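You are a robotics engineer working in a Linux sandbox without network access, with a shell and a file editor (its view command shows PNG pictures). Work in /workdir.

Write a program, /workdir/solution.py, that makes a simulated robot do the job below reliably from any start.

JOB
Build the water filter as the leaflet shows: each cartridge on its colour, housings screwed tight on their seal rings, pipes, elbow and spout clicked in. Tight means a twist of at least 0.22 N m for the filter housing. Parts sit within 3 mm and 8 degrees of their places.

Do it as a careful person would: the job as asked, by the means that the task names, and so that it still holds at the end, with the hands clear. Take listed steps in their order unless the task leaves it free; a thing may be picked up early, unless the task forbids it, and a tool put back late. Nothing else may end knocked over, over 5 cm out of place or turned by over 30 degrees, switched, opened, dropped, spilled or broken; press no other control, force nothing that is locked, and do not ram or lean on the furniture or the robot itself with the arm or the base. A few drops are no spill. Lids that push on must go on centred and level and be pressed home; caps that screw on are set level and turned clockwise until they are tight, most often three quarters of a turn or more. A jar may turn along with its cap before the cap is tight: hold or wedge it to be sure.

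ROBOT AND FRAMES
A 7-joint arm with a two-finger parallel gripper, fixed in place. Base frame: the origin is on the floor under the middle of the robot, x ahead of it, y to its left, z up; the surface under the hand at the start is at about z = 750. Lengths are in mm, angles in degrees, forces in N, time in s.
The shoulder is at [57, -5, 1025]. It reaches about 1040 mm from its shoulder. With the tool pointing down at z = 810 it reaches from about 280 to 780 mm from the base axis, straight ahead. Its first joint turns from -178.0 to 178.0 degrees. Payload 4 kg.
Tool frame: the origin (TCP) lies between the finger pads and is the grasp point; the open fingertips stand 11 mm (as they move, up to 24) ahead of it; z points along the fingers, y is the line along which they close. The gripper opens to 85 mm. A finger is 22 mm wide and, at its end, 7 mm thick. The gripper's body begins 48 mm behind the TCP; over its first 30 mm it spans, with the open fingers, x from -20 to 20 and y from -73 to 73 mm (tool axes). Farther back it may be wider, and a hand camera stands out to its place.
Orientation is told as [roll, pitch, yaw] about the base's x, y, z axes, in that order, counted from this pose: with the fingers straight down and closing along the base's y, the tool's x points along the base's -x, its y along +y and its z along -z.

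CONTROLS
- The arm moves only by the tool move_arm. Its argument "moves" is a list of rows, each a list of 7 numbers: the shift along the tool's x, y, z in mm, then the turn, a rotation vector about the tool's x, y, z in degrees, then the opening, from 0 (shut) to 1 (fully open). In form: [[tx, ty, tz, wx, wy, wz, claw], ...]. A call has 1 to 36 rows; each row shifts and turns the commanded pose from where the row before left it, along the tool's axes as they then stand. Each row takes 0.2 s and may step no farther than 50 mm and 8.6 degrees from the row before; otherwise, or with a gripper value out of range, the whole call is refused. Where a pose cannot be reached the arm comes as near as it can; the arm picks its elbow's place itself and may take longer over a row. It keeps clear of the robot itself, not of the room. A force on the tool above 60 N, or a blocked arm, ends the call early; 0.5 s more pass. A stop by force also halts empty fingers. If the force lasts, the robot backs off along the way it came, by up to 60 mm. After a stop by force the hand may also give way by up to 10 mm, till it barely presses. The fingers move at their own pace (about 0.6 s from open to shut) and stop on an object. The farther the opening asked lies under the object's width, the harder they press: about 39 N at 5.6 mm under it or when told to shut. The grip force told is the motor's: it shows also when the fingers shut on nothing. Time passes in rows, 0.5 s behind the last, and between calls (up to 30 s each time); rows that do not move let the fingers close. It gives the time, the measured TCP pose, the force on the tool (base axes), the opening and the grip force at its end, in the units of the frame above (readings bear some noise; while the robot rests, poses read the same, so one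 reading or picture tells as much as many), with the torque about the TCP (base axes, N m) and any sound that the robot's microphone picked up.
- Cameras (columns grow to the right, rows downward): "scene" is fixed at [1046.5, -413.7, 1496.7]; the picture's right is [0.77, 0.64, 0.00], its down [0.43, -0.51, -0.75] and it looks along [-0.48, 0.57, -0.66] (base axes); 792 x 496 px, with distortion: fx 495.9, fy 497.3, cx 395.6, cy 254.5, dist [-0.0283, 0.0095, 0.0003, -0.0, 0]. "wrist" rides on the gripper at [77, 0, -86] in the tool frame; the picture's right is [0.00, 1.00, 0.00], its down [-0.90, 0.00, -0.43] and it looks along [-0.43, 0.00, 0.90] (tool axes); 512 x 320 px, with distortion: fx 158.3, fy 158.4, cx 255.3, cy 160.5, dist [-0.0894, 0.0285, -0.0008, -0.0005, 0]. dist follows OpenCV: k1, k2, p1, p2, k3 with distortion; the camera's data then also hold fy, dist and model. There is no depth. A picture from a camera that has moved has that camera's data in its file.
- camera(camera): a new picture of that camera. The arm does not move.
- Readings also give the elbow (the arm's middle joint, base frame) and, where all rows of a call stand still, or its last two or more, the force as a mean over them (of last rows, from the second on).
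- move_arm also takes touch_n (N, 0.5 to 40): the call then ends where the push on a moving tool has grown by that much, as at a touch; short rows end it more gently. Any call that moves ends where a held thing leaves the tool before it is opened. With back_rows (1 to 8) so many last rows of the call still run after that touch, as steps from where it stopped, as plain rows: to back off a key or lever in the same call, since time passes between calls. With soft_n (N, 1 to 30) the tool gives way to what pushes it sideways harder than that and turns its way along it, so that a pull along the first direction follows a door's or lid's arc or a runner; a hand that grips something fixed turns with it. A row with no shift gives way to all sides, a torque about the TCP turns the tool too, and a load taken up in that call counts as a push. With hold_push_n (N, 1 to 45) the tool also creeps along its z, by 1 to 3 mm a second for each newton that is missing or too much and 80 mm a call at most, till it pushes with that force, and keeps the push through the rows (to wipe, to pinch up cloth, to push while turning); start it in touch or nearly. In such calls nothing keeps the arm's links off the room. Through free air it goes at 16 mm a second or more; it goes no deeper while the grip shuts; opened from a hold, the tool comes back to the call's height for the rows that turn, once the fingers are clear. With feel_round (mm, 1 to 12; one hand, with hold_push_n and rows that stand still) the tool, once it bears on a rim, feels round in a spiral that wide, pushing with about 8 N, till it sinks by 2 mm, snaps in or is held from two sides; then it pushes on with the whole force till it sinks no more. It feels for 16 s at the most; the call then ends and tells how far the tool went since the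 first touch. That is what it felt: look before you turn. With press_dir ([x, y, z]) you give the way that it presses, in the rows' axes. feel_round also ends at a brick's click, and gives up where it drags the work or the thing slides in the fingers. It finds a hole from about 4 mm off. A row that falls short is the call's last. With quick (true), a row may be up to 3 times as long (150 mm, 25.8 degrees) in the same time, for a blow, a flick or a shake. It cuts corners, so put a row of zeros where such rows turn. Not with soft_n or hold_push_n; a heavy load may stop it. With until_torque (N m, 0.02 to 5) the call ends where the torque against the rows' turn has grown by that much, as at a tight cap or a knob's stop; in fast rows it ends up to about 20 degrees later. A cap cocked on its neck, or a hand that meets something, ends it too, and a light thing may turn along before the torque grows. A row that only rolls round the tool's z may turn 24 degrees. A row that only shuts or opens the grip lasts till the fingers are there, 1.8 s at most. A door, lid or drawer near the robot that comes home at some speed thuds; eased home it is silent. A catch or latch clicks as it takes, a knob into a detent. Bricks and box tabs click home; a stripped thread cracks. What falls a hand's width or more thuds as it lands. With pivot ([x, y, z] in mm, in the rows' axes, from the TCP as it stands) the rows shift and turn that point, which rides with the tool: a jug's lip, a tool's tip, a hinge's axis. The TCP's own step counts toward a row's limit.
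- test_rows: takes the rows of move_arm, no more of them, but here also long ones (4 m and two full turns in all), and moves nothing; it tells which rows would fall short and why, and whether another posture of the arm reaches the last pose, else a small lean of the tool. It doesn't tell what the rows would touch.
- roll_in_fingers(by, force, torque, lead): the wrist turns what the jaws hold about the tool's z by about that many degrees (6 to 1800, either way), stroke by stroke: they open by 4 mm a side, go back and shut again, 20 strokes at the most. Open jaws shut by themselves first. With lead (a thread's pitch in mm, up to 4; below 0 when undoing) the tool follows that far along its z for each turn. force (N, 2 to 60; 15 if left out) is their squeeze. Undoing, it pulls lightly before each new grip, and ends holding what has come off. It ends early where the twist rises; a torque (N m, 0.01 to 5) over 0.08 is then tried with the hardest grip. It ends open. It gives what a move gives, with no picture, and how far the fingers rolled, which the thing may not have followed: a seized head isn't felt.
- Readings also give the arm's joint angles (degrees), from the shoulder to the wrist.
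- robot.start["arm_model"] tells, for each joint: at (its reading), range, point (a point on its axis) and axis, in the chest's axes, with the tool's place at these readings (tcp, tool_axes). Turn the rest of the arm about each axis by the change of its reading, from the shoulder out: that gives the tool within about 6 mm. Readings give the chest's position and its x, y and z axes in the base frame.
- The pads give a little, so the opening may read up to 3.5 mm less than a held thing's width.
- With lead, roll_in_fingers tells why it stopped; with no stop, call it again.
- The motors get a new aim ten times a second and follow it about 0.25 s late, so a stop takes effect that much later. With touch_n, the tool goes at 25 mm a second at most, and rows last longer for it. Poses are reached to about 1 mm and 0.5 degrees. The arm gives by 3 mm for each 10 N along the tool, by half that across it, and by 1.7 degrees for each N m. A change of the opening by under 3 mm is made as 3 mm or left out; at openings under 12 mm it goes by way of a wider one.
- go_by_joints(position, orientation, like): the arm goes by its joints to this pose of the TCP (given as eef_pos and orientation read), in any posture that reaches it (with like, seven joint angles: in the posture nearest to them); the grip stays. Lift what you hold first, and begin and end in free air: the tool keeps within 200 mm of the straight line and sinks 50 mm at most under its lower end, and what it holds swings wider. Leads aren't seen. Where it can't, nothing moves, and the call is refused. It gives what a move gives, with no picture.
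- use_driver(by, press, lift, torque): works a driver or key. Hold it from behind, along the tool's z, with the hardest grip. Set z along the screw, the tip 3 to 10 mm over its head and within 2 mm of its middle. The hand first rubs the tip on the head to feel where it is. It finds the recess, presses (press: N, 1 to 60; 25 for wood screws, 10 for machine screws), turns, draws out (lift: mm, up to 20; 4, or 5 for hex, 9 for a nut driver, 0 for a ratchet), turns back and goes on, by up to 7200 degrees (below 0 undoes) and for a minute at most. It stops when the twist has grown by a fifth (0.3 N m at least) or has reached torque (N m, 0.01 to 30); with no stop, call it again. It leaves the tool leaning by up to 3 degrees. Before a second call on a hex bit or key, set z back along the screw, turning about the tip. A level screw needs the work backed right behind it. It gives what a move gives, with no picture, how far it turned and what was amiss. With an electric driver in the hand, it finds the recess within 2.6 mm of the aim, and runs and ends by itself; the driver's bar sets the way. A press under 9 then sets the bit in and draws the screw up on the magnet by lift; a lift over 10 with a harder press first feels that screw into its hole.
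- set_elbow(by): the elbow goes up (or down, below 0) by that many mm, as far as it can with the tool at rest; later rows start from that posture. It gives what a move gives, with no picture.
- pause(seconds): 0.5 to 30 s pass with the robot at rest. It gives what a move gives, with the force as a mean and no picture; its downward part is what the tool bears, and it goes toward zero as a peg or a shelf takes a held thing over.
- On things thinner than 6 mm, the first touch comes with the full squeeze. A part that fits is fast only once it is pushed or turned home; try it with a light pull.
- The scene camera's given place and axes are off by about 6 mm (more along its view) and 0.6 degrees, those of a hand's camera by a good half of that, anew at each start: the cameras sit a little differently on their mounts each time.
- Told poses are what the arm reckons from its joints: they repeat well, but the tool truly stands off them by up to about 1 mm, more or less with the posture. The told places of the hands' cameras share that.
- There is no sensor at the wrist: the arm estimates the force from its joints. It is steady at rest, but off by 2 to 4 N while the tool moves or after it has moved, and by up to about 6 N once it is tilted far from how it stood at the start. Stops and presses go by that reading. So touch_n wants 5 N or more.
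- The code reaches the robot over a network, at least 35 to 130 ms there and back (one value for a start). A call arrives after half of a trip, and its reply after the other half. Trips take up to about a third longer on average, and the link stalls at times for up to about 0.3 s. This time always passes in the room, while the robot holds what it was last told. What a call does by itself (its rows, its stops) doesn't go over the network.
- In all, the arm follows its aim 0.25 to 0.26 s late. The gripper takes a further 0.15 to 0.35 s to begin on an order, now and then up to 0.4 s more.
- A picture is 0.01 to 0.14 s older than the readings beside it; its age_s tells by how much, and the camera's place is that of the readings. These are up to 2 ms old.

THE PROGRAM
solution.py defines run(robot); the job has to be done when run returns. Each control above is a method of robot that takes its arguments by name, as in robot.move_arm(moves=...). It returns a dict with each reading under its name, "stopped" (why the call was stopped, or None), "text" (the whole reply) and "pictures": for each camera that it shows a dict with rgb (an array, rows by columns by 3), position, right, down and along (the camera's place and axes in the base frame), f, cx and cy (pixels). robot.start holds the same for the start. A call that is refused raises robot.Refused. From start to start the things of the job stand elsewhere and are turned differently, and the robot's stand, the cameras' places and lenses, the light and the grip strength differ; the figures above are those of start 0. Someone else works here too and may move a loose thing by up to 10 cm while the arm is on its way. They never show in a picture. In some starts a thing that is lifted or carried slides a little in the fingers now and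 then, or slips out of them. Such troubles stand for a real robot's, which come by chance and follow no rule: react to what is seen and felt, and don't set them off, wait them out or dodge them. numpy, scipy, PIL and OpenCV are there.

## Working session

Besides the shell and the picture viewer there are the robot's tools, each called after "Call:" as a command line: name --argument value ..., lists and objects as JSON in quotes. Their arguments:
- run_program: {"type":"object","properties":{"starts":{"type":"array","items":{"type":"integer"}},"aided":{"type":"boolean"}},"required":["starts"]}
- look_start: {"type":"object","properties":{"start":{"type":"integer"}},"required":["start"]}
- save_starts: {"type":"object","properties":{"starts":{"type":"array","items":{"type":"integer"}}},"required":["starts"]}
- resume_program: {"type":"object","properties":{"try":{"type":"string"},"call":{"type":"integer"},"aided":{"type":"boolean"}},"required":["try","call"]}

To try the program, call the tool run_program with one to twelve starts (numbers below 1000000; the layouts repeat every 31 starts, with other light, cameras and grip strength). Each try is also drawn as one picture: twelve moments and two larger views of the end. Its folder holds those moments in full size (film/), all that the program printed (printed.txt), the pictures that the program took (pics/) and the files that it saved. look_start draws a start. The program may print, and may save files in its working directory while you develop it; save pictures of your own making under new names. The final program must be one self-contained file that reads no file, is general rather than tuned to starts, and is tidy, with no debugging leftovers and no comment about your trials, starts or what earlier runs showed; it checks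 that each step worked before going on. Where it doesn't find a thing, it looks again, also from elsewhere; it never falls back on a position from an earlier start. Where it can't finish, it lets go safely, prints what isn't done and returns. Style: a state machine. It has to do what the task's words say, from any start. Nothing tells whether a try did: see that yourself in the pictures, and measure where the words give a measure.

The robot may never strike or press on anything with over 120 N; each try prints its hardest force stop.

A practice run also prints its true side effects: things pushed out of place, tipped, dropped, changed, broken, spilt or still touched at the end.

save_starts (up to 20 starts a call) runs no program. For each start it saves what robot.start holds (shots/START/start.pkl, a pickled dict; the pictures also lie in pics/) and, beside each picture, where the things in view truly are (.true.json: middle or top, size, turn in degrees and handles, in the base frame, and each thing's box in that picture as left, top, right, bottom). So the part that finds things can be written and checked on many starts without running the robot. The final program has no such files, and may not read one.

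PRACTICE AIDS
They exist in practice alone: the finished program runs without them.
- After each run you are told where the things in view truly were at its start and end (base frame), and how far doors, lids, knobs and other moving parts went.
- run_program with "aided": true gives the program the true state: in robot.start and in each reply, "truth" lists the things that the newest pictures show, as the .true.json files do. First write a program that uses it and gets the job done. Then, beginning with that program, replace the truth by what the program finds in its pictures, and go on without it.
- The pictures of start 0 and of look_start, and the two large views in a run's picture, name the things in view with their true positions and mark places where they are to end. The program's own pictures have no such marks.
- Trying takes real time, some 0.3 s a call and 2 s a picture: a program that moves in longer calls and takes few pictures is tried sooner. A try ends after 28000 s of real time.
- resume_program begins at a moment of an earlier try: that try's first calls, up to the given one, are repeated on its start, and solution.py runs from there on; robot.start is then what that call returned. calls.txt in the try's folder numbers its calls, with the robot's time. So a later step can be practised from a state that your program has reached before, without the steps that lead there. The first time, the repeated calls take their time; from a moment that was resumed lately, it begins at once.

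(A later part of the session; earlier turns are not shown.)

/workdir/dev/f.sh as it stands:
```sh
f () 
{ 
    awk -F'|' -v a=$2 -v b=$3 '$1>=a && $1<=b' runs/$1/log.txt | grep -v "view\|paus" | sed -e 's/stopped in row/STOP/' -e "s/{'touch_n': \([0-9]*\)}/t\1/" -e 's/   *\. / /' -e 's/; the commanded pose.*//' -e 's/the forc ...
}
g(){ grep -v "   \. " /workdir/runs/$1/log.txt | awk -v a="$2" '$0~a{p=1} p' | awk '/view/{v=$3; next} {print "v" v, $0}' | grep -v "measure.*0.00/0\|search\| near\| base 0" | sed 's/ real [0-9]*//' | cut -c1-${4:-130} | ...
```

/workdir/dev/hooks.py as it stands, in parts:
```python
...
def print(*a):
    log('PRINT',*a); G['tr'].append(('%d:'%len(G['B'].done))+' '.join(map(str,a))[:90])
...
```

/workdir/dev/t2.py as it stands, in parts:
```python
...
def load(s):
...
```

```bash
cd /workdir; grep -c crack runs/035_start254/log.txt; sed -n 1,110p src/i_plan.py; awk -F'|' '$1>=846' runs/035_start254/log.txt | grep -v "view\|paus" | awk '/ move| go_b/{ if (match($0,/F \[[^]]*\]/)) {s=substr($0,RSTART+3,RLENGTH-4); split(s,a," "); if (a[1]*a[1]+a[2]*a[2]+a[3]*a[3]<30) next} } !/search|measure/{print}' | sed -e 's/   *\. / /' | cut -c1-120 | head -60
```

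```text
0
# ---------------------------------------------------------------------------------------------- planning

SAFE_Z = TRAY_Z + 145  # the hand and its load travel above this height, and so above every loose part
STAND_OFF = 45.0       # the hand comes at a grasp along its fingers from this far
REGRASP = 3.0          # the cost of putting a part down and taking one anew
WOBBLE = 9.0           # the cost of plugging the spout in by its thin pipe, which turns in the fingers
DETOUR = 16.0          # the cost taken for the rest of a way that is not worked out yet
LEGS = 16.0            # the room left for the legs of a pipe that is held by its bar

Load = namedtuple('Load', 'shape pose width')  # pose: the part in the tool frame
Place = namedtuple('Place', 'pose rise seat', defaults=[20.0, False])  # rise: how far the way up from it must be free
Hold = namedtuple('Hold', 'cost twin')
Route = namedtuple('Route', 'cost place')
Stroke = namedtuple('Stroke', 'cost grasp tools')
Transfer = namedtuple('Transfer', 'cost thing grasp twin place')
NO_HOLD, NO_ROUTE, NO_TRANSFER = Hold(np.inf, None), Route(np.inf, None), Transfer(np.inf, None, None, None, None)


class Room:
    """The free space round the hand and its load."""

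    def __init__(self, scene, kinematics, *without):
        self.scene, self.kinematics = scene, kinematics
        self.points = scene.obstacles(*without)

    def hand_gap(self, tool, width):
        """How much room the hand has to spare; negative if it is too near to something."""
        boxes = hand_boxes(width)
        corners = apply(tool, box_corners(boxes))
        gaps = (corners[..., 2] - self.scene.floor(corners)).min(1)
        if (gaps > BOX_MARGINS).all():
            near = apply(inverse(tool), self.points[self.points[:, 2] > corners[..., 2].min() - HORIZON])
            near = near[((near > boxes[:, 0].min(0) - HORIZON) & (near < boxes[:, 1].max(0) + HORIZON)).all(1)]
            gaps = np.minimum(gaps, box_distance(boxes, near))
        return min((gaps - BOX_MARGINS).min(), HORIZON)

    def above(self, tool, width, load=None, extra=0.0):
        """The pose raised to the travelling height, and drawn in if it is then out of reach."""
        points = box_corners(hand_boxes(width)).reshape(-1, 3)
        if load:
            points = np.vstack([points, apply(load.pose, load.shape.skin[::5])])
        return self.kinematics.within_reach(raised(tool, max(0.0, SAFE_Z - apply(tool, points)[:, 2].min()) + extra))

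    def overhead(self, tool, width, load=None):
        """The same, but raised further where something tall is near."""
        for extra in range(0, 240, 15):
            high = self.above(tool, width, load, extra)
            if self.hand_gap(high, width) > 10 and not (load and load.shape.gap(high @ load.pose, self.points) < 8):
                return high
        raise Trouble('there is no free way')

    def access(self, shape, tool, grasp, rise):
        """The cost of taking or leaving a part with the tool there: open along the fingers, and up with the part."""
        gap = self.hand_gap(tool, grasp.opening)
        if gap < -grasp.leeway:
            return np.inf
        back, lifted = backed(tool, STAND_OFF), raised(tool, rise)
        high_back, high = self.above(back, grasp.opening), self.above(lifted, grasp.width)
        if self.kinematics.solve(high_back, back, tool, lifted, high) is None:
            return np.inf
        way_in = [tool] + straight(tool, back, 23) + straight(back, raised(high_back, 40), 30)
        own = np.vstack([apply(inverse(T) @ tool @ inverse(grasp.pose), shape.skin[::3]) for T in way_in])
        if (box_distance(hand_boxes(grasp.opening), own[own[:, 2] < fingertip(grasp.opening)]) < OWN_MARGINS).any():
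            return np.inf
        way_up = straight(tool, lifted, 35) + straight(lifted, high)
        for T in straight(tool, back, 23) + straight(back, high_back) + way_up:
            gap = min(gap, self.hand_gap(T, grasp.opening))
            if gap < -grasp.leeway:
                return np.inf
        return 1.5 * float(ramp(gap, 4, 0)) + 4 * max(-gap, 0.0)

    def hold(self, kind, place, grasp, twins=None):
        """The cheapest twin way to hold a part at a place by a grasp; one that swivels fits its seat any way round."""
        options, twins = [], [(twin, 0.0) for twin in twins or kind.twins]
        if place.seat and kind.swivels:
            twins += [(turn(Z, yaw), REGRASP + abs(yaw) / 120) for yaw in range(-165, 181, 15) if yaw]
        for twin, extra in twins:
            tool = place.pose @ twin @ grasp.pose
            stretch = self.kinematics.stretch(np.array([tool, raised(tool, place.rise)])).max()
            lean = angle_between(tool[:3, 2], -Z)
            joints = self.kinematics.solve(tool) if lean < 70 and stretch < self.kinematics.span else None
            if joints is not None:
                strain = ramp(stretch, self.kinematics.span - 25, self.kinematics.span) + abs(joints[0, 2]) / 60
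                strain += self.scene.mistrust(tool)
                options.append(Hold(extra + (lean / 45) ** 2 + 0.7 * (joints[0, 6] / 160) ** 2 + strain, twin))
        best = NO_HOLD
        for cost, twin in sorted(options, key=lambda option: option.cost):
            if cost < best.cost:
                cost += self.access(kind.shape, place.pose @ twin @ grasp.pose, grasp, place.rise)
                best = Hold(cost, twin) if cost < best.cost else best
        return best

    def nudges(self, point, radius):
        """Tool poses with the closed fingertips at a point on a rod's axis, from the lowest and steepest onward."""
        tools = [pointing(point + rise * Z, bearing(point) + side, lean) @ shift(11 * np.sign(lean), 0, -fingertip(0))
                 for rise, lean, side in product((-5, 0, 0.4 * radius), (0, 20, 35, 50), (0, 35, -35, 70, -70))]
        return [tool for tool in tools if self.kinematics.solve(tool) is not None and self.hand_gap(tool, 0) > 0]

    def sweep(self, thing, tool, way, length):
        """Both ends of a level stroke through a tool pose that pushes a part along; None if there is no room for it."""
        starts = (shift(-back * way) @ tool for back in range(12, 50, 4))
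        start = next((T for T in starts if box_distance(hand_boxes(0), apply(inverse(T), thing.skin)).min() > 3), None)
        if start is None:
            return None
        end, grasp = shift((length + 4) * way) @ start, Grasp(inverse(thing.pose) @ start, 0, 0, 0)
        path = [start, *straight(start, end, 10), backed(end, STAND_OFF)]
        free = self.kinematics.solve(start, end) is not None and all(self.hand_gap(T, 0) > 0 for T in path)
        return (start, end) if free and self.access(thing.kind.shape, start, grasp, 0.0) < np.inf else None

    def free_spots(self, kind, count, away_from=None):
846|1199 move 13  p [397.7 395.2 927.0] F [14.7 -8.5 -1.6] Mz 0.10 w 85.5   
846|1199 PRINT SURVEY: a move ended early: out of reach
846|1199 RECOVER 9 housing real 1404
847|1200 SURVEY 9 housing real 1406
878|1230  base 0.03/213 [-1.3, -3.34, -3.86, -0.07, 0.31, 0.9]
879|1236 move 14  p [340.1 418.1 924.2] F [10.0 -6.5 0.6] Mz 0.11 w 85.5   
882|1239 move 5  p [439.0 303.1 927.4] F [-7.1 14.9 7.7] Mz -0.12 w 85.5   
882|1239 PRINT SURVEY: a move ended early: out of reach
882|1239 RECOVER 9 housing real 1450
883|1240 SURVEY 9 housing real 1454
914|1272  base 0.05/147 [1.37, 0.44, -0.32, -0.01, -0.04, 0.25]
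920|1283  base 0.03/59 [-0.08, 0.53, -0.37, -0.02, -0.04, -0.34]
920|1283  atseat 0.11/183 [-0.1 0.0 6.6 -1.2 -3.1 0.0]
920|1283 NEXT_STEP 9 housing real 1502
920|1283 CHECK 9 housing real 1502
925|1292  base 0.04/71 [1.32, 1.75, -0.37, -0.02, -0.05, 0.07]
925|1292  atseat 0.19/189 [-0.1 0.0 6.9 -1.2 -2.5 0.0]
925|1292 PRINT CHECK: the housing is not in its seat
925|1292 RECOVER 9 housing real 1509
926|1294 SURVEY 9 housing real 1510
957|1326  base 0.00/89 [0.0, -0.0, -0.35, -0.02, -0.04, 0.0]
963|1335  base 0.00/54 [-0.03, -0.0, -4.09, -0.05, 0.38, -0.0]
963|1335  atseat 0.11/183 [-0.0 0.0 8.0 -1.4 -1.0 0.0]
963|1335 NEXT_STEP 9 housing real 1550
963|1335 CHECK 9 housing real 1551
968|1341  base 0.02/138 [-0.4, 4.3, -4.1, -0.07, 0.38, -1.64]
968|1341  atseat 0.20/191 [-0.0 0.1 6.2 -1.5 -2.2 0.0]
968|1341 PRINT CHECK: the housing is not in its seat
968|1341 RECOVER 9 housing real 1556
969|1343 SURVEY 9 housing real 1557
1000|1374  base 0.02/202 [1.02, 1.16, -4.16, -0.05, 0.38, -0.12]
1006|1386  base 0.00/55 [-0.04, -0.01, -5.42, -0.06, 0.42, -0.0]
1006|1386  atseat 0.09/185 [-0.1 0.1 6.8 -1.0 -0.3 0.0]
1006|1386 NEXT_STEP 9 housing real 1606
1006|1386 CHECK 9 housing real 1606
1011|1392  base 0.02/95 [-1.43, -0.07, -5.46, -0.05, 0.44, -0.28]
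1011|1392  atseat 0.16/182 [-0.0 0.1 7.1 -0.9 -0.4 0.0]
1011|1392 PRINT CHECK: the housing is not in its seat
1011|1392 RECOVER 9 housing real 1611
1012|1394 SURVEY 9 housing real 1612
1043|1426  base 0.00/210 [0.08, 2.12, -5.28, -0.07, 0.38, 0.79]
1044|1433 move 16  p [272.4 450.7 928.2] F [15.8 -5.6 0.5] Mz 0.13 w 85.5   
1044|1433 PRINT SURVEY: a move ended early: out of reach
1044|1433 RECOVER 9 housing real 1648
1045|1434 SURVEY 9 housing real 1650
1076|1466  base 0.03/197 [0.0, 1.16, -2.98, -0.03, 0.1, 0.26]
1080|1475 move 5  p [350.9 361.8 921.4] F [-7.3 1.2 2.5] Mz -0.01 w 85.3   
1082|1476  base 0.18/37 [0.19, 0.28, 0.04, -0.02, -0.08, -0.13]
1082|1476  atseat 0.02/174 [-0.0 0.0 -2.4 -0.5 0.2 0.0]
1082|1476 NEXT_STEP 9 housing real 1704
1082|1476 LOCATE 9 housing real 1704
1083|1485 move 1  p [351.4 361.6 921.5] F [-7.0 0.9 2.8] Mz 0.00 w 85.3   
1090|1493 PRINT LOCATE: a housing is no longer where it was
1090|1493 RECOVER 9 housing real 1757
1091|1508 SURVEY 9 housing real 1764
1122|1538  base 0.15/130 [0.99, 0.34, 0.04, -0.02, -0.06, 0.02]
1128|1549  base 0.13/36 [0.51, -0.03, -0.03, 0.0, -0.01, 0.27]
1128|1549  atseat 0.05/172 [0.0 -0.0 9.5 1.1 0.3 0.0]
1128|1549 NEXT_STEP 9 housing real 1806
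1128|1549 LOCATE 9 housing real 1808
```

```bash
cd /workdir; . dev/f.sh; grep -n "PRINT" runs/035_start253/log.txt | cut -c1-120; awk -F'|' '$1>=856 && $1<=945' runs/035_start253/log.txt | grep -v "view\|paus\|search" | sed -e 's/stopped in row/STOP/' -e 's/; the commanded pose.*//' -e 's/   *\. / /' -e 's/the force on the tool changed by as much as was asked/touch/' | cut -c1-150
```

```text
1187:887|1273 PRINT SEAT: a move ended early: stopped in row 3: the force on the tool changed by as much as was asked; t
1198:894|1287 PRINT RECOVER: a move ended early: stopped in row 1: the force on the tool changed by as much as was asked
1303:966|1397 PRINT SEAT: a move ended early: stopped in row 2: the force on the tool changed by as much as was asked; t
1314:973|1410 PRINT RECOVER: a move ended early: stopped in row 1: the force on the tool changed by as much as was asked
1458:1074|1566 PRINT LOCATE: a spout is no longer where it was
1599:1173|1722 PRINT LOCATE: a spout is no longer where it was
1740:1272|1889 PRINT LOCATE: a spout is no longer where it was
1901:1378|2070 PRINT LOCATE: a spout is no longer where it was
2042:1477|2234 PRINT LOCATE: a spout is no longer where it was
2183:1576|2404 PRINT LOCATE: a spout is no longer where it was
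2324:1675|2570 PRINT LOCATE: a spout is no longer where it was
2326:1675|2570 PRINT Not done: spout
856|1223 move 5  p [556.7 195.7 928.7] F [-0.4 0.3 -0.4] Mz -0.12 w 45.5   
858|1224  base 0.83/26 [0.02, 0.19, 0.07, -0.01, -0.03, 0.0]
858|1224  atseat 0.80/163 [0.1 0.1 0.5 0.5 0.0 0.0]
858|1224 NEXT_STEP 12 spout real 1420
858|1224 LOCATE 12 spout real 1420
859|1226 move 1  p [556.6 196.5 929.1] F [-0.4 0.3 -0.4] Mz -0.13 w 85.1   
860|1228 move 7  p [685.1 247.1 917.2] F [0.0 0.9 -1.3] Mz -0.03 w 85.1   
863|1231 move 4  p [720.8 91.7 917.3] F [0.5 0.6 -0.7] Mz -0.07 w 85.1   
865|1232  measure spout 0.25/197 moved [3.9 -1.9 1.0] at [746.8 169.8 826.6] up [-0.07, -0.04, 1.0]
865|1232 PLAN 12 spout real 1431
865|1232  plan spout seat yaw 0 cost 10.3 w10 gc1.0 lean 17>14 r 764>578
865|1232 PICK 12 spout real 1457
866|1247 move 1  p [720.2 91.7 917.3] F [0.2 0.8 -0.8] Mz -0.01 w 23.9   
867|1248 move 1  p [719.9 91.8 937.8] F [1.2 1.4 -1.5] Mz -0.05 w 23.9   
868|1249 move 5  p [740.3 134.8 940.6] F [1.2 -1.2 -0.6] Mz 0.00 w 23.9   
869|1250 move 2 {'touch_n': 15} p [740.0 134.5 921.1] F [0.4 0.6 -1.0] Mz -0.16 w 23.9   
871|1252  measure spout 0.50/304 moved [1.0 -0.9 -0.9] at [741.6 131.7 824.3] up [0.01, 0.07, 1.0]
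871|1252  near 0.65/93 [-0.2 -0.2 -0.1]
872|1254 move 2 {'touch_n': 15} p [747.1 139.4 890.4] F [-0.7 1.5 -0.1] Mz -0.18 w 23.9   
873|1255 move 3 {'touch_n': 9} p [750.5 142.9 878.0] F [-0.2 -0.2 -0.3] Mz -0.06 w 23.9   
874|1256 move 1  p [750.4 142.9 878.2] F [-0.2 -0.2 -0.2] Mz -0.06 w 9.9   
875|1257 move 2  p [750.4 142.9 878.2] F [-0.3 -0.1 0.0] Mz -0.05 w 9.9   
876|1260 move 9 {'touch_n': 11} p [750.6 141.9 918.4] F [-0.5 1.7 -3.9] Mz -0.25 w 9.9   
876|1260 CARRY 12 spout real 1480
878|1260  inhand 0.66/47 loose 0.77   [-0.0 0.6 -0.0 1.5 -0.0 -2.0]
879|1262 move 5  p [750.2 141.0 1022.9] F [0.2 -0.6 -1.0] Mz -0.05 w 9.9   
880|1265 move 9  p [539.5 208.0 1022.9] F [1.4 0.0 -1.3] Mz -0.02 w 9.9   
881|1268 move 6 {'touch_n': 15} p [539.5 207.9 942.8] F [-0.3 0.9 -1.1] Mz -0.15 w 9.9   
881|1268 SEAT 12 spout real 1491
883|1270  inhand 0.67/43 loose 0.75   [0.0 -0.0 -0.0 0.0 0.0 0.0]
883|1270  base 0.00/3 [-0.0, 0.0, -0.01, 0.0, 0.0, 0.0]
884|1271 move 2 {'touch_n': 9} p [540.6 207.8 939.2] F [-0.9 0.2 1.2] Mz -0.04 w 9.9   
886|1272  inhand 0.61/44 loose 0.70   [0.0 -0.0 -0.0 0.0 0.0 0.0]
886|1272  base 0.00/4 [-0.0, 0.0, -0.01, 0.0, 0.0, 0.0]
887|1273 move 3 {'touch_n': 9} p [540.6 208.8 939.0] F [-0.1 0.7 0.0] Mz -0.16 w 9.9 STOP 3: touch
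887|1273 PRINT SEAT: a move ended early: STOP 3: touch
887|1273 RECOVER 12 spout real 1503
888|1275 move 6 {'touch_n': 11} p [541.2 208.2 963.7] F [0.8 1.0 -2.0] Mz -0.26 w 9.9   
889|1276 move 3  p [541.1 207.5 1023.4] F [-0.2 1.0 -2.6] Mz -0.15 w 9.9   
890|1279 move 9  p [750.8 143.2 1022.9] F [0.0 0.1 -1.4] Mz -0.13 w 9.9   
891|1284 move 9 {'touch_n': 15} p [750.7 143.8 897.4] F [-0.9 0.1 -1.0] Mz 0.04 w 9.9   
891|1284 SET_DOWN 12 spout real 1518
893|1285  inhand 0.53/51 loose 0.67   [0.0 -0.0 -0.0 0.0 0.0 0.0]
894|1287 move 1 {'touch_n': 8} p [750.4 144.5 892.6] F [1.6 2.6 -3.5] Mz -0.11 w 9.9 STOP 1: touch
894|1287 PRINT RECOVER: a move ended early: STOP 1: touch
894|1287 RECOVER 12 spout real 1525
895|1288 move 25 {'touch_n': 8} p [751.2 144.2 891.4] F [2.2 1.3 -1.4] Mz -0.06 w 9.9 STOP 3: touch
896|1289 move 1  p [750.9 143.6 891.4] F [1.2 0.9 -1.6] Mz -0.08 w 29.7   
897|1291 move 4  p [739.1 133.2 933.7] F [0.7 0.8 -2.3] Mz -0.23 w 29.7   
897|1291 SURVEY 12 spout real 1532
898|1292 move 1  p [739.1 133.6 933.9] F [0.3 0.6 -2.4] Mz -0.24 w 85.1   
899|1297 move 20  p [125.6 443.6 969.4] F [1.5 0.1 -1.2] Mz -0.05 w 85.1   
902|1300 move 6  p [241.3 569.3 967.4] F [-0.6 0.2 -1.4] Mz -0.15 w 85.1   
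905|1302 move 5  p [356.9 454.8 967.9] F [-2.0 1.6 -0.8] Mz -0.08 w 85.1   
908|1306 move 6  p [238.0 334.0 967.1] F [1.0 -0.1 -1.8] Mz -0.04 w 85.1   
911|1308 move 5  p [353.1 224.8 967.6] F [0.3 1.5 -2.7] Mz -0.14 w 85.1   
914|1311 move 6  p [472.9 344.6 966.4] F [1.4 1.3 -1.3] Mz -0.15 w 85.1   
917|1314 move 5  p [592.2 232.6 967.5] F [1.3 0.2 -2.4] Mz -0.01 w 85.1   
920|1317 move 6  p [472.8 116.1 966.9] F [1.3 0.3 -3.2] Mz -0.02 w 85.1   
923|1320 move 5  p [594.9 5.2 968.2] F [0.4 1.2 -1.6] Mz -0.01 w 85.1   
926|1323 move 7  p [713.9 120.5 967.2] F [0.1 -1.0 -2.9] Mz -0.11 w 85.1   
928|1324  base 0.91/147 [0.14, 0.39, 0.09, 0.01, -0.01, -0.09]
929|1327 move 8  p [478.6 290.0 994.5] F [0.2 1.8 0.0] Mz -0.07 w 85.1   
932|1330 move 6  p [543.5 121.3 992.6] F [0.2 0.8 -0.8] Mz -0.17 w 85.1   
934|1331  base 0.67/46 [-0.1, 0.13, -0.04, -0.01, -0.02, 0.04]
934|1331  atseat 0.15/227 [-0.1 0.0 11.9 0.1 -1.3 -4.5]
934|1331  atseat 0.18/202 [0.1 -0.0 3.5 -0.3 0.2 36.9]
934|1331  atseat 0.27/169 [0.0 0.0 1.0 -0.7 -0.5 80.9]
934|1331  atseat 0.27/169 [0.0 0.0 1.0 -0.7 -0.5 80.9]
934|1331  atseat 0.27/169 [-0.0 0.0 5.1 -0.3 -0.4 90.2]
934|1331  atseat 0.14/192 [0.0 0.0 -0.0 -0.9 -1.0 145.3]
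934|1331  atseat 0.24/185 [0.1 0.0 5.8 -12.7 -0.6 174.0]
934|1331  atseat 0.23/165 [-0.0 0.0 10.0 0.6 0.1 -139.4]
934|1331  atseat 0.23/165 [-0.0 0.0 10.0 0.6 0.1 -139.4]
934|1331  atseat 0.31/197 [-0.0 -0.0 4.1 0.7 -0.6 -90.1]
934|1331  atseat 0.25/221 [-0.1 -0.1 11.8 -0.1 -0.2 -81.1]
934|1331  atseat 0.15/234 [-0.1 0.1 9.9 0.3 -0.5 -45.0]
934|1331 NEXT_STEP 12 spout real 1597
934|1331 LOCATE 12 spout real 1598
935|1348 move 1  p [543.6 121.7 992.9] F [0.4 1.2 -1.6] Mz -0.16 w 85.1   
936|1350 move 7  p [687.5 213.9 918.6] F [1.0 -0.1 -1.4] Mz -0.13 w 85.1   
939|1352 move 5  p [716.3 56.1 917.0] F [0.0 0.5 -1.6] Mz -0.13 w 85.1   
941|1354  measure spout 0.52/218 moved [-0.4 -2.0 2.8] at [741.2 132.7 828.2] up [0.01, 0.07, 1.0]
941|1354 PLAN 12 spout real 1610
941|1354  plan spout seat yaw 0 cost 10.4 w10 gc1.0 lean 18>14 r 764>579
941|1354 PICK 12 spout real 1622
942|1366 move 1  p [716.2 56.0 917.2] F [-0.2 0.5 -1.6] Mz -0.11 w 23.9   
943|1367 move 1  p [715.8 55.9 923.6] F [-0.6 1.4 -1.9] Mz -0.12 w 23.9   
944|1369 move 5  p [739.6 131.8 940.9] F [-0.8 0.3 -0.9] Mz -0.14 w 23.9   
945|1371 move 2 {'touch_n': 15} p [740.2 133.1 925.2] F [-0.1 1.0 -1.9] Mz -0.15 w 23.9   
```

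View /workdir/runs/035_start253/film.png

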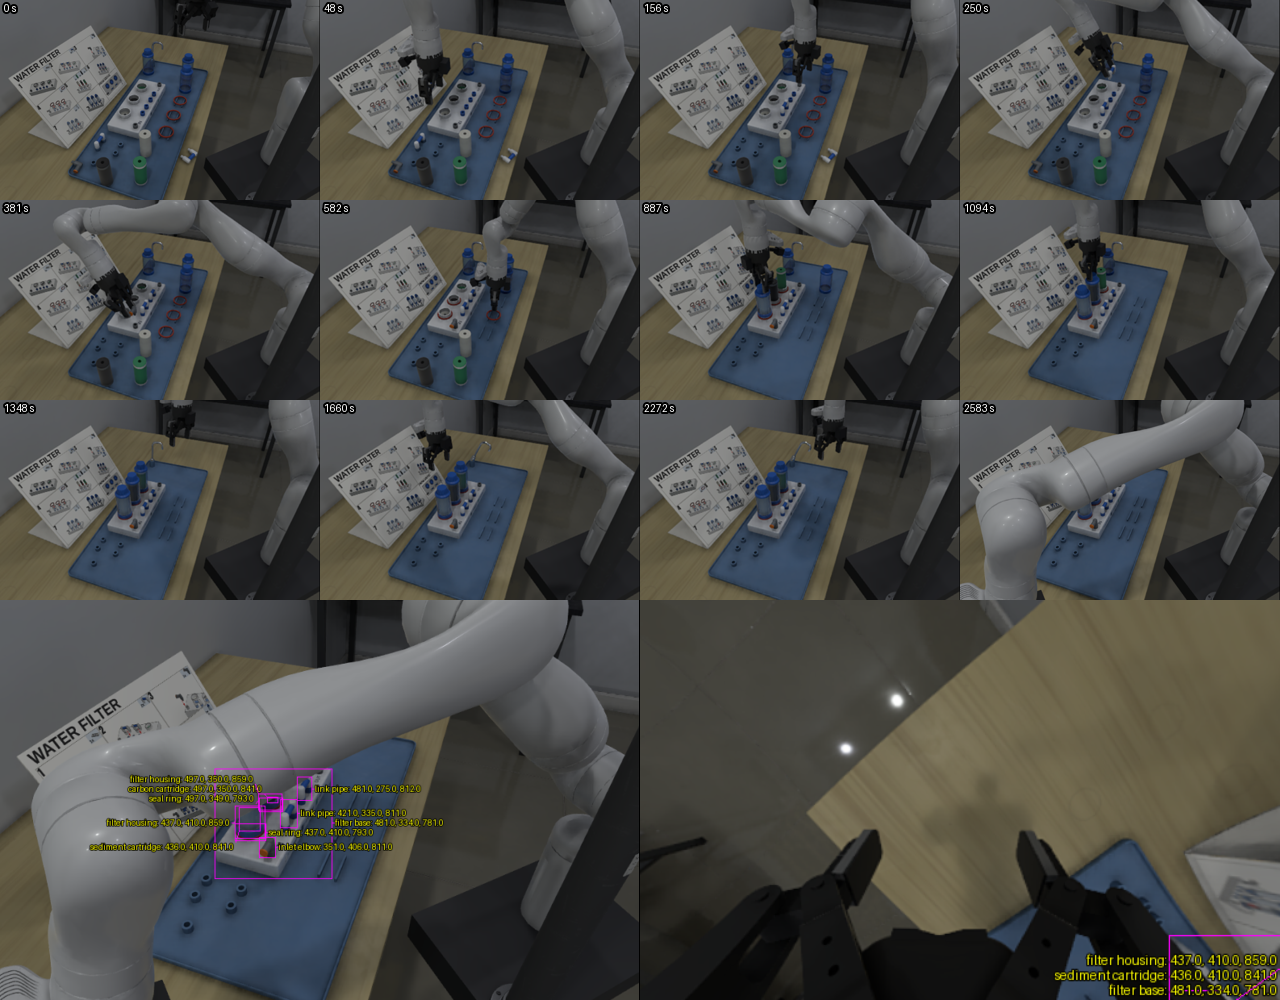

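```bash
cd /workdir; awk -F'|' '$1>=946 && $1<=1076' runs/035_start253/log.txt | grep -v "paus\|search\|atseat" | awk '/ view /{v=$3; next} {print "v" v, $0}' | sed -e 's/stopped in row/STOP/' -e 's/; the commanded pose.*//' -e 's/   *\. / /' -e 's/the force on the tool changed by as much as was asked/touch/' | awk -F'|' '{split($1,a," "); if (a[2]<=977 || $0 !~ / move /) print}' | cut -c1-140; awk -F'|' '$1>=865 && $1<=895' runs/035_start253/log.txt | grep " view "
```

```text
v159 947|1372  measure spout 0.61/317 moved [-0.0 -0.1 -0.5] at [741.2 132.6 827.7] up [0.01, 0.05, 1.0]
v159 947|1372  near 0.88/100 [0.2 0.5 -0.1]
v159 948|1374 move 3 {'touch_n': 15} p [747.4 140.1 894.4] F [1.3 0.3 -1.1] Mz 0.02 w 23.9   
v159 949|1376 move 3 {'touch_n': 9} p [751.0 142.7 881.7] F [-0.2 -0.4 -1.8] Mz 0.01 w 23.9   
v159 950|1377 move 1  p [750.9 143.0 881.8] F [-0.8 -0.4 -2.0] Mz 0.04 w 9.9   
v159 951|1378 move 2  p [750.9 143.0 881.8] F [-1.0 0.0 -2.2] Mz 0.04 w 9.9   
v159 952|1380 move 9 {'touch_n': 11} p [751.0 143.2 921.6] F [-0.2 -0.2 -2.0] Mz -0.14 w 9.9   
v159 952|1380 CARRY 12 spout real 1643
v160 955|1383 move 6 {'touch_n': 11} p [750.6 143.0 951.5] F [-0.2 0.2 -3.3] Mz -0.28 w 9.9   
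v161 957|1384  inhand 0.53/44 loose 0.86 again 0.72 0.72  [0.0 0.4 0.0 -0.5 0.0 -3.2]
v161 958|1386 move 3  p [750.4 142.7 1023.0] F [0.2 0.2 -3.6] Mz -0.08 w 9.9   
v161 959|1388 move 9  p [540.7 207.9 1024.0] F [0.6 -0.4 -2.1] Mz 0.02 w 9.9   
v161 960|1392 move 6 {'touch_n': 15} p [541.0 207.8 944.1] F [0.2 0.9 -1.9] Mz -0.08 w 9.9   
v161 960|1392 SEAT 12 spout real 1657
v162 962|1393  inhand 0.57/48 loose 0.69   [0.0 -0.0 -0.0 0.0 0.0 0.0]
v162 962|1393  base 0.00/4 [-0.0, 0.0, -0.06, 0.01, 0.02, 0.0]
v162 963|1394 move 2 {'touch_n': 9} p [539.9 207.5 938.1] F [0.7 -0.2 -1.2] Mz -0.02 w 9.9   
v163 965|1395  inhand 0.63/49 loose 0.74   [0.0 -0.0 -0.0 0.0 0.0 0.0]
v163 965|1395  base 0.00/3 [-0.0, 0.0, -0.06, 0.01, 0.02, 0.0]
v163 966|1397 move 2 {'touch_n': 9} p [540.4 207.4 937.5] F [0.6 0.7 -1.5] Mz 0.00 w 9.9 STOP 2: touch
v163 966|1397 PRINT SEAT: a move ended early: STOP 2: touch
v163 966|1397 RECOVER 12 spout real 1668
v163 967|1399 move 6 {'touch_n': 11} p [541.2 207.6 962.5] F [0.8 0.2 -3.8] Mz -0.14 w 9.9   
v163 968|1400 move 3  p [541.3 207.7 1023.6] F [-0.8 0.9 -2.8] Mz -0.16 w 9.9   
v163 969|1402 move 9  p [751.7 143.4 1022.8] F [-0.4 0.4 -1.8] Mz -0.14 w 9.9   
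v163 970|1408 move 9 {'touch_n': 15} p [751.5 142.0 910.3] F [-2.8 -0.9 10.6] Mz 0.04 w 9.9   
v163 970|1408 SET_DOWN 12 spout real 1683
v164 972|1409  inhand 0.67/47 loose 0.67   [0.0 0.0 0.0 -0.1 0.0 0.3]
v164 973|1410 move 1 {'touch_n': 8} p [753.0 142.5 910.5] F [0.3 0.3 0.5] Mz 0.02 w 9.9 STOP 1: touch
v164 973|1410 PRINT RECOVER: a move ended early: STOP 1: touch
v164 973|1410 RECOVER 12 spout real 1689
v164 974|1412 move 25 {'touch_n': 8} p [752.3 141.9 910.4] F [0.4 0.9 0.7] Mz -0.02 w 9.9 STOP 2: touch
v164 975|1413 move 1  p [751.4 142.5 910.3] F [0.8 0.2 -0.4] Mz 0.00 w 29.7   
v164 976|1414 move 4  p [741.0 133.6 953.1] F [0.4 -0.2 -1.9] Mz -0.17 w 29.7   
v164 976|1414 SURVEY 12 spout real 1695
v164 977|1416 move 1  p [741.0 133.8 952.7] F [0.3 0.4 -1.0] Mz -0.16 w 85.1   
v174 1007|1447  base 0.88/158 [0.11, -0.36, 0.1, 0.0, 0.02, -0.02]
v174 1007|1447  measure spout 0.13/248 moved [-1.6 -2.8 -4.2] at [740.9 128.8 852.1] up [-0.08, 0.05, 1.0]
v176 1013|1454  base 0.73/46 [0.02, 0.23, -0.13, -0.0, -0.0, 0.09]
v194 1067|1528 NEXT_STEP 12 spout real 1845
v194 1067|1528 LOCATE 12 spout real 1845
v196 1074|1566  measure spout 0.28/263 moved [-12.7 11.4 -3.2] at [-75.8 798.9 775.1] up [0.37, -0.92, -0.09]
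v196 1074|1566 PRINT LOCATE: a spout is no longer where it was
v196 1074|1566 RECOVER 12 spout real 1870
v196 1075|1576 SURVEY 12 spout real 1875
865|1232   view 139
871|1252   view 140
878|1260   view 141
883|1270   view 142
886|1272   view 143
893|1285   view 144
```

```bash
cd /workdir; cat dev/lv.py; python3 dev/lv.py 3 035_start253:140 035_start253:141 035_start253:143 035_start253:160 035_start253:161 035_start253:163
```

```text
exec(open('/workdir/dev/lib.py').read())
def lv(run,n):
    d=pickle.load(open(f'/workdir/runs/{run}/v/{n}.pkl','rb')); v=mkview(d,d['white'] if int(run[:3])>14 else None); v.n=n; return v
def lscene(run,name):
    d=pickle.load(open(f'/workdir/runs/{run}/v/{name}.pkl','rb')); sc=Scene(); sc.base,sc.tray,sc.leaflet,sc.ground=d['base'],d['tray'],d['leaflet'],d['ground']
    sc.things=[Thing((KINDS+[BARS])[k],T,m) for k,T,m in d['things']]; kin=Kinematics.__new__(Kinematics); kin.__dict__=d['kin']; return sc,kin,(sc.things[d['part']] if d['part'] is not None else None),d
if __name__=='__main__' and len(sys.argv)>2 and sys.argv[1].isdigit():
    # lv.py cols run:n[:half[:x,y,z]] ...   crop round the step's part with its believed pose
    ims=[]
    for a in sys.argv[2:]:
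        r,n,*k=a.split(':'); v=lv(r,n); d=v.d
        if k and k[0]=='f': im=cv2.convertScaleAbs(v.rgb[:,:,::-1],alpha=1.3)
        else:
            if 'load' in d: sh,T=(KINDS+[BARS])[d['load'][0]].shape,v.tool@d['load'][1]
            else: kk,T=d['things'][d['part'] or 0]; sh=(KINDS+[BARS])[kk].shape
            c=apply(T,sh.middle) if len(k)<2 else np.array(k[1].split(','),float)
            im=overlay(v,[(sh,T)] if len(k)<2 else [],c,float(k[0]) if k else sh.reach*1.6,n=330,gain=1.2)
        cv2.putText(im,a[4:],(5,15),0,0.45,(0,0,255),1); ims.append(im)
    cv2.imwrite('/workdir/dev/z.png',mont(ims,int(sys.argv[1])))
```

View /workdir/dev/z.png

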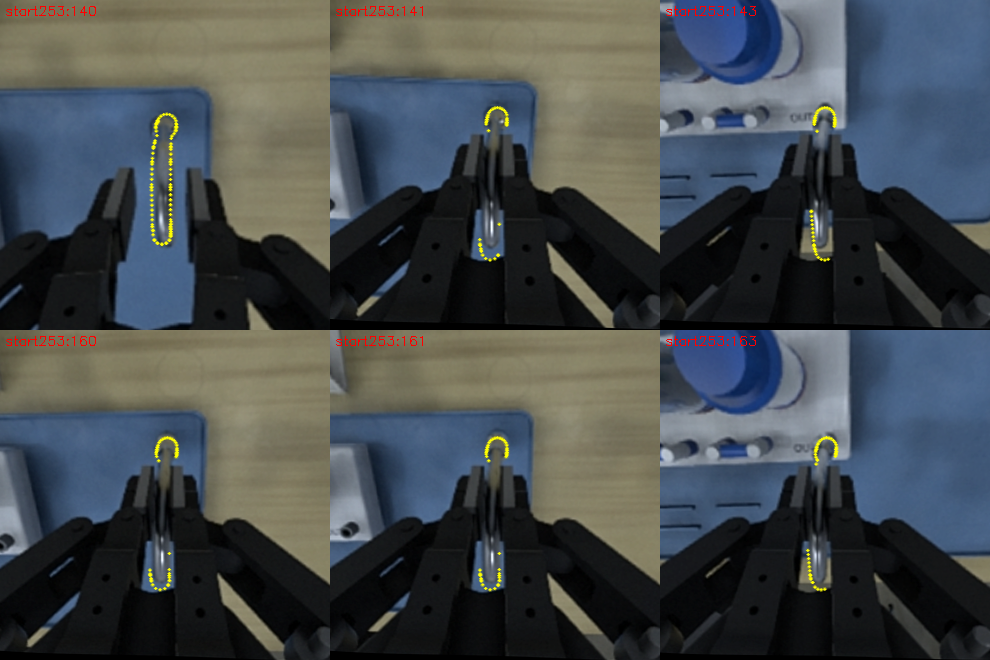

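```bash
cd /workdir
cp -r src src_ctx16a
cat > solution.py <<'E'
import numpy as np
def run(robot):
    def tr(tag):
        r=robot.camera(camera='scene')
        T=r['truth']
        L=T if isinstance(T,list) else T.get('things',T)
        if tag=='0': print(str(L)[:500])
        for t in (L if isinstance(L,list) else L.values()):
            s=str(t)
            if 'housing' in s[:60] or 'filter base' in s[:60]:
                d={k:v for k,v in t.items() if k not in('box','size','handles')}
                if 'housing' not in s[:60] or max(np.ravel(d.get('middle',d.get('top',[0,0,999]))))>850: print(tag,d)
    def mv(rows,**k):
        r=robot.move_arm(moves=rows,**k); return r
    def p(r): return 'Mz %.2f w %.1f gf %.1f Fz %.1f %s %s'%(r['wrist_torque'][2],r['grip_width'],r['gripper_force'],r['wrist_force'][2],r['stopped'] or '',r.get('heard',''))
    tr('0')
    o=46/85
    l=31/85
    print('light',p(mv([[0]*6+[l]])))
    print('light stroke',p(mv([[0,0,0,0,0,7.5,l]]*6+[[0]*6+[l]]*2)))
    print('open',p(mv([[0]*6+[o]])))
    tr('after light')
    print('hard',p(mv([[0]*7])))
    for k in range(4):
        print(' '.join('%.2f'%mv([[0,0,0,0,0,1.5,0]]+[[0]*7]*2)['wrist_torque'][2] for _ in range(10)))
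        tr('hard %d'%k)
    print('open',p(mv([[0]*6+[o]])))
    print('lower',p(mv([[0,0,4,0,0,0,o],[0]*6+[o]],touch_n=8)))
    print('hard',p(mv([[0]*7])))
    for k in range(2):
        print(' '.join('%.2f'%mv([[0,0,0,0,0,1.5,0]]+[[0]*7]*2)['wrist_torque'][2] for _ in range(10)))
        tr('low %d'%k)
    print('open',p(mv([[0]*6+[o]])))
E
```

```text
(no output)
```

Call:
resume_program --try "035_start254" --call 693 --aided true

```text
start 254: the program ran to its end; ended at 1072 s after 76 calls; force stops 0; side effects: none; picture: runs/036_start254/film.png
truly, at the start (base frame, mm): filter base middle [568.0, 299.0, 781.0], turned -45.0 degrees; seal ring middle [396.0, 262.0, 766.0], turned -45.0 degrees; sediment cartridge middle [376.0, 382.0, 805.0], turned 161.0 degrees; seal ring middle [463.0, 194.0, 766.0], turned -45.0 degrees; carbon cartridge middle [327.0, 468.0, 805.0], turned 122.0 degrees; seal ring middle [530.0, 127.0, 766.0], turned -45.0 degrees; mineral cartridge middle [236.0, 358.0, 805.0], turned -78.0 degrees; filter housing middle [778.0, 177.0, 818.0], turned -164.0 degrees; filter housing middle [703.0, 120.0, 818.0], turned -143.0 degrees; filter housing middle [694.0, -21.0, 818.0], turned 63.0 degrees; link pipe middle [402.0, 493.0, 773.0], turned -142.0 degrees; link pipe middle [276.0, 540.0, 771.0], turned 180.0 degrees; inlet elbow middle [350.0, 584.0, 766.0], turned 55.0 degrees; filter spout middle [790.0, 175.0, 767.0], turned -139.0 degrees; filter kit tray middle [525.0, 257.0, 770.0], turned -45.0 degrees
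truly, at the end (base frame, mm): filter base middle [567.0, 298.0, 781.0], turned -45.0 degrees; seal ring middle [583.0, 313.0, 793.0], turned -75.0 degrees; sediment cartridge middle [524.0, 373.0, 841.0], turned 149.0 degrees; seal ring middle [643.0, 253.0, 793.0], turned -49.0 degrees; carbon cartridge middle [584.0, 313.0, 841.0], turned 95.0 degrees; seal ring middle [523.0, 375.0, 793.0], turned -78.0 degrees; mineral cartridge middle [644.0, 253.0, 841.0], turned -119.0 degrees; filter housing middle [778.0, 176.0, 818.0], turned -164.0 degrees; filter housing middle [703.0, 120.0, 818.0], turned -143.0 degrees; filter housing middle [523.0, 374.0, 859.0], turned 98.0 degrees; link pipe middle [568.0, 238.0, 811.0], turned -45.0 degrees; link pipe middle [508.0, 299.0, 812.0], turned 135.0 degrees; inlet elbow middle [438.0, 370.0, 812.0], turned -46.0 degrees; filter spout middle [790.0, 175.0, 767.0], turned -139.0 degrees; filter kit tray middle [525.0, 256.0, 770.0], turned -45.0 degrees; filter leaflet middle [777.0, 457.0, 883.0], turned -46.0 degrees
, 'centre': [703.0, 120.0, 818.0], 'yaw': -143.0, 'tilt': 0, 'foot_top_z': [755.0, 882.0]}
hard 1 {'name': 'filter housing', 'centre': [523.0, 374.0, 859.0], 'yaw': 101.0, 'tilt': 0, 'foot_top_z': [796.0, 923.0]}
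0.36 0.43 0.57 0.59 0.66 0.77 0.55 0.52 0.41 0.27
hard 2 {'name': 'filter base', 'centre': [568.0, 298.0, 781.0], 'yaw': -45.0, 'tilt': 0, 'foot_top_z': [755.0, 808.0]}
hard 2 {'name': 'filter housing', 'centre': [778.0, 176.0, 818.0], 'yaw': -164.0, 'tilt': 0, 'foot_top_z': [755.0, 882.0]}
hard 2 {'name': 'filter housing', 'centre': [703.0, 120.0, 818.0], 'yaw': -143.0, 'tilt': 0, 'foot_top_z': [755.0, 882.0]}
hard 2 {'name': 'filter housing', 'centre': [523.0, 374.0, 859.0], 'yaw': 100.0, 'tilt': 0, 'foot_top_z': [796.0, 923.0]}
0.47 0.50 0.34 0.31 0.14 0.27 0.18 0.25 0.31 0.17
hard 3 {'name': 'filter base', 'centre': [567.0, 298.0, 781.0], 'yaw': -45.0, 'tilt': 0, 'foot_top_z': [755.0, 808.0]}
hard 3 {'name': 'filter housing', 'centre': [778.0, 176.0, 818.0], 'yaw': -164.0, 'tilt': 0, 'foot_top_z': [755.0, 882.0]}
hard 3 {'name': 'filter housing', 'centre': [703.0, 120.0, 818.0], 'yaw': -143.0, 'tilt': 0, 'foot_top_z': [755.0, 882.0]}
hard 3 {'name': 'filter housing', 'centre': [523.0, 374.0, 859.0], 'yaw': 99.0, 'tilt': 0, 'foot_top_z': [796.0, 923.0]}
open Mz -0.05 w 46.3 gf 0.1 Fz -0.7  
lower Mz 0.09 w 46.3 gf 0.0 Fz 0.0  
hard Mz 0.09 w 34.3 gf 28.8 Fz -0.4  
0.27 0.25 0.30 0.54 0.52 0.76 0.63 0.46 0.55 0.50
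low 0 {'name': 'filter base', 'centre': [567.0, 298.0, 781.0], 'yaw': -45.0, 'tilt': 0, 'foot_top_z': [755.0, 808.0]}
low 0 {'name': 'filter housing', 'centre': [778.0, 176.0, 818.0], 'yaw': -164.0, 'tilt': 0, 'foot_top_z': [755.0, 882.0]}
low 0 {'name': 'filter housing', 'centre': [703.0, 120.0, 818.0], 'yaw': -143.0, 'tilt': 0, 'foot_top_z': [755.0, 882.0]}
low 0 {'name': 'filter housing', 'centre': [523.0, 374.0, 859.0], 'yaw': 99.0, 'tilt': 0, 'foot_top_z': [796.0, 923.0]}
0.75 0.38 0.62 0.29 0.43 0.39 0.34 0.28 0.35 0.37
low 1 {'name': 'filter base', 'centre': [567.0, 298.0, 781.0], 'yaw': -45.0, 'tilt': 0, 'foot_top_z': [755.0, 808.0]}
low 1 {'name': 'filter housing', 'centre': [778.0, 176.0, 818.0], 'yaw': -164.0, 'tilt': 0, 'foot_top_z': [755.0, 882.0]}
low 1 {'name': 'filter housing', 'centre': [703.0, 120.0, 818.0], 'yaw': -143.0, 'tilt': 0, 'foot_top_z': [755.0, 882.0]}
low 1 {'name': 'filter housing', 'centre': [523.0, 374.0, 859.0], 'yaw': 98.0, 'tilt': 0, 'foot_top_z': [796.0, 923.0]}
open Mz -0.03 w 46.3 gf 0.2 Fz 1.2
```

```bash
cd /workdir; grep -v "778.0\|703.0\|filter base" runs/036_start254/printed.txt | cut -c1-150 | head -16; python3 - <<'E'
import pickle,glob
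for f in sorted(glob.glob('/workdir/shots/*/start.pkl'))[:1]:
    d=pickle.load(open(f,'rb')); print([k for k in d])
E
```

```text
0 {'name': 'filter housing', 'centre': [523.0, 374.0, 859.0], 'yaw': 104.0, 'tilt': 0, 'foot_top_z': [796.0, 923.0]}
light Mz -0.05 w 34.8 gf 8.9 Fz 0.0  
light stroke Mz 0.01 w 34.1 gf 7.5 Fz 0.4  
open Mz -0.08 w 46.3 gf 0.0 Fz 0.8  
after light {'name': 'filter housing', 'centre': [523.0, 374.0, 859.0], 'yaw': 104.0, 'tilt': 0, 'foot_top_z': [796.0, 923.0]}
hard Mz -0.13 w 34.1 gf 28.7 Fz 0.8  
0.50 0.53 0.63 0.65 0.53 0.49 0.45 0.45 0.48 0.51
hard 0 {'name': 'filter housing', 'centre': [523.0, 374.0, 859.0], 'yaw': 101.0, 'tilt': 0, 'foot_top_z': [796.0, 923.0]}
0.48 0.37 0.41 0.36 0.26 0.24 0.27 0.23 0.16 0.21
hard 1 {'name': 'filter housing', 'centre': [523.0, 374.0, 859.0], 'yaw': 101.0, 'tilt': 0, 'foot_top_z': [796.0, 923.0]}
0.36 0.43 0.57 0.59 0.66 0.77 0.55 0.52 0.41 0.27
hard 2 {'name': 'filter housing', 'centre': [523.0, 374.0, 859.0], 'yaw': 100.0, 'tilt': 0, 'foot_top_z': [796.0, 923.0]}
0.47 0.50 0.34 0.31 0.14 0.27 0.18 0.25 0.31 0.17
hard 3 {'name': 'filter housing', 'centre': [523.0, 374.0, 859.0], 'yaw': 99.0, 'tilt': 0, 'foot_top_z': [796.0, 923.0]}
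open Mz -0.05 w 46.3 gf 0.1 Fz -0.7  
lower Mz 0.09 w 46.3 gf 0.0 Fz 0.0  
['stopped', 'text', 't', 'eef_pos', 'orientation', 'wrist_force', 'wrist_torque', 'grip_width', 'gripper_force', 'joint angles', 'elbow', 'chest position', 'chest axes', 'pictures', 'arm_model']
```

```bash
cd /workdir; grep -H -B1 -A1 "touch_n': 11} .*stopped" runs/0{26,31,32,33,34,35}_start*/log.txt | grep -v "view\|paus" | sed -e 's/runs.//' -e 's/.log.txt//' -e 's/stopped in row/STOP/' -e 's/; the commanded pose.*//' -e 's/   *\. / /' -e 's/the force on the tool changed by as much as was asked/touch/' -e "s/{'touch_n': 11}//" | cut -c1-125 | head -50; . dev/f.sh; grep -B14 -A3 "slipped out" runs/035_start270/log.txt | grep -v "view\|paus" | sed -e 's/   *\. / /' | cut -c1-150 | head -40
```

```text
032_start24809-989|1445 move 2  p [815.7 93.4 889.9] F [-0.4 0.9 0.1] Mz -0.19 w 33.9   
032_start24809:990|1446 move 5  p [815.6 93.3 910.9] F [0.3 -0.2 -0.9] Mz -0.11 w 0.0 STOP 5: the held thing left the tool
032_start24809-990|1446 PRINT PICK: the housing slipped out of the fingers
--
033_start24802-1511|2279 move 2  p [164.5 674.9 775.9] F [0.5 1.1 1.3] Mz 0.17 w 20.0   
033_start24802:1512|2281 move 8  p [164.4 674.4 812.7] F [0.8 1.5 -1.0] Mz 0.24 w 0.0 STOP 8: the held thing left the tool
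033_start24802-1512|2281 PRINT PICK: the spout slipped out of the fingers
--
033_start24815-888|1337 move 2  p [568.4 90.2 782.5] F [-1.8 0.9 1.1] Mz 0.10 w 20.1   
033_start24815:889|1339 move 8  p [568.5 89.6 822.6] F [-1.6 1.5 -0.6] Mz -0.35 w 0.0 STOP 8: the held thing left the tool
033_start24815-889|1339 PRINT PICK: the spout slipped out of the fingers
--
035_start254-770|1110 move 2  p [521.8 372.8 932.9] F [-2.0 -1.7 1.6] Mz 0.03 w 34.8   
035_start254:771|1111 move 20  p [521.3 372.6 933.0] F [-0.7 0.6 1.0] Mz -0.08 w 34.8 STOP 4: touch
035_start254-771|1111 CARRY 9 housing real 1299
--
035_start268-425|642 move 2  p [367.8 289.6 788.8] F [0.9 0.5 1.1] Mz -0.23 w 6.8   
035_start268:426|644 move 5  p [367.7 289.3 808.6] F [0.3 -0.1 0.5] Mz -0.34 w 0.0 STOP 5: the held thing left the tool
035_start268-426|644 PRINT PICK: the seal ring slipped out of the fingers
--
035_start268-520|776 move 2  p [395.4 257.8 788.5] F [-0.6 2.1 1.2] Mz -0.42 w 6.8   
035_start268:521|778 move 5  p [394.9 257.9 808.8] F [0.1 1.5 1.9] Mz -0.39 w 0.0 STOP 5: the held thing left the tool
035_start268-521|778 PRINT PICK: the seal ring slipped out of the fingers
110|168  measure pipe 0.96/251 moved [-0.5 0.0 0.1] at [546.0 550.7 773.3] up [-0.0, 0.0, 1.0]
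110|168  near 0.93/100 [-0.3 -0.0 0.4]
111|170 move 2 {'touch_n': 15} p [538.9 553.1 806.0] F [0.2 0.7 1.1] Mz 0.21 w 66.2   
112|172 move 3 {'touch_n': 9} p [541.8 552.5 793.1] F [1.5 0.4 0.5] Mz 0.14 w 66.2   
113|173 move 1  p [541.9 552.4 792.7] F [1.5 0.2 0.5] Mz 0.18 w 56.2   
114|174 move 2  p [541.9 552.4 792.7] F [1.4 0.1 0.4] Mz 0.19 w 56.2   
115|176 move 4 {'touch_n': 11} p [542.1 552.8 814.0] F [0.9 -1.3 -0.8] Mz -0.05 w 56.2   
115|176 CARRY 1 pipe real 212
117|177  inhand 0.91/102    [0.6 0.6 -0.2 0.5 -0.1 0.5]
118|179 move 6  p [532.9 539.1 938.2] F [1.7 -0.3 -2.0] Mz 0.08 w 56.2   
119|183 move 15  p [634.8 307.2 938.2] F [1.4 -0.4 -0.1] Mz 0.07 w 0.0 stopped in row 15: the held thing left the tool; the commanded pose is now the 
119|183 PRINT CARRY: the pipe slipped out of the fingers
119|183 RECOVER 1 pipe real 219
120|184 move 3  p [630.0 302.2 963.0] F [1.6 0.7 -2.9] Mz 0.08 w 0.0   
120|184 SURVEY 1 pipe real 220
--
716|1002  measure mineral cartridge 0.96/373 moved [0.0 -0.0 0.0] at [266.2 480.0 804.6] up [0.0, 0.01, 1.0]
716|1002  near 0.97/125 [-0.1 0.1 0.4]
717|1004 move 2 {'touch_n': 15} p [263.8 471.4 864.9] F [0.7 -0.4 0.0] Mz 0.20 w 52.6   
718|1006 move 4 {'touch_n': 9} p [265.3 474.4 851.5] F [0.5 0.5 1.2] Mz 0.38 w 52.6   
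719|1008 move 1  p [265.3 474.2 850.8] F [0.3 0.9 0.7] Mz 0.30 w 38.5   
720|1008 move 2  p [265.3 474.2 850.8] F [0.3 1.3 -0.0] Mz 0.30 w 38.5   
721|1010 move 5 {'touch_n': 11} p [265.7 474.6 872.0] F [1.4 0.0 -1.4] Mz 0.11 w 38.5   
721|1010 CARRY 8 mineral cartridge real 1066
723|1011  inhand 0.80/104    [1.2 0.4 -0.7 0.0 0.2 0.9]
724|1012 move 5  p [265.5 473.4 984.1] F [1.5 1.2 0.0] Mz 0.08 w 0.0 stopped in row 5: the held thing left the tool; the commanded pose is now the mea
724|1012 PRINT CARRY: the mineral cartridge slipped out of the fingers
724|1012 RECOVER 8 mineral cartridge real 1069
725|1014 move 3  p [263.7 467.6 1008.8] F [0.7 0.6 -2.0] Mz -0.11 w 0.0  thud, thud 
725|1014 SURVEY 8 mineral cartridge real 1071
```

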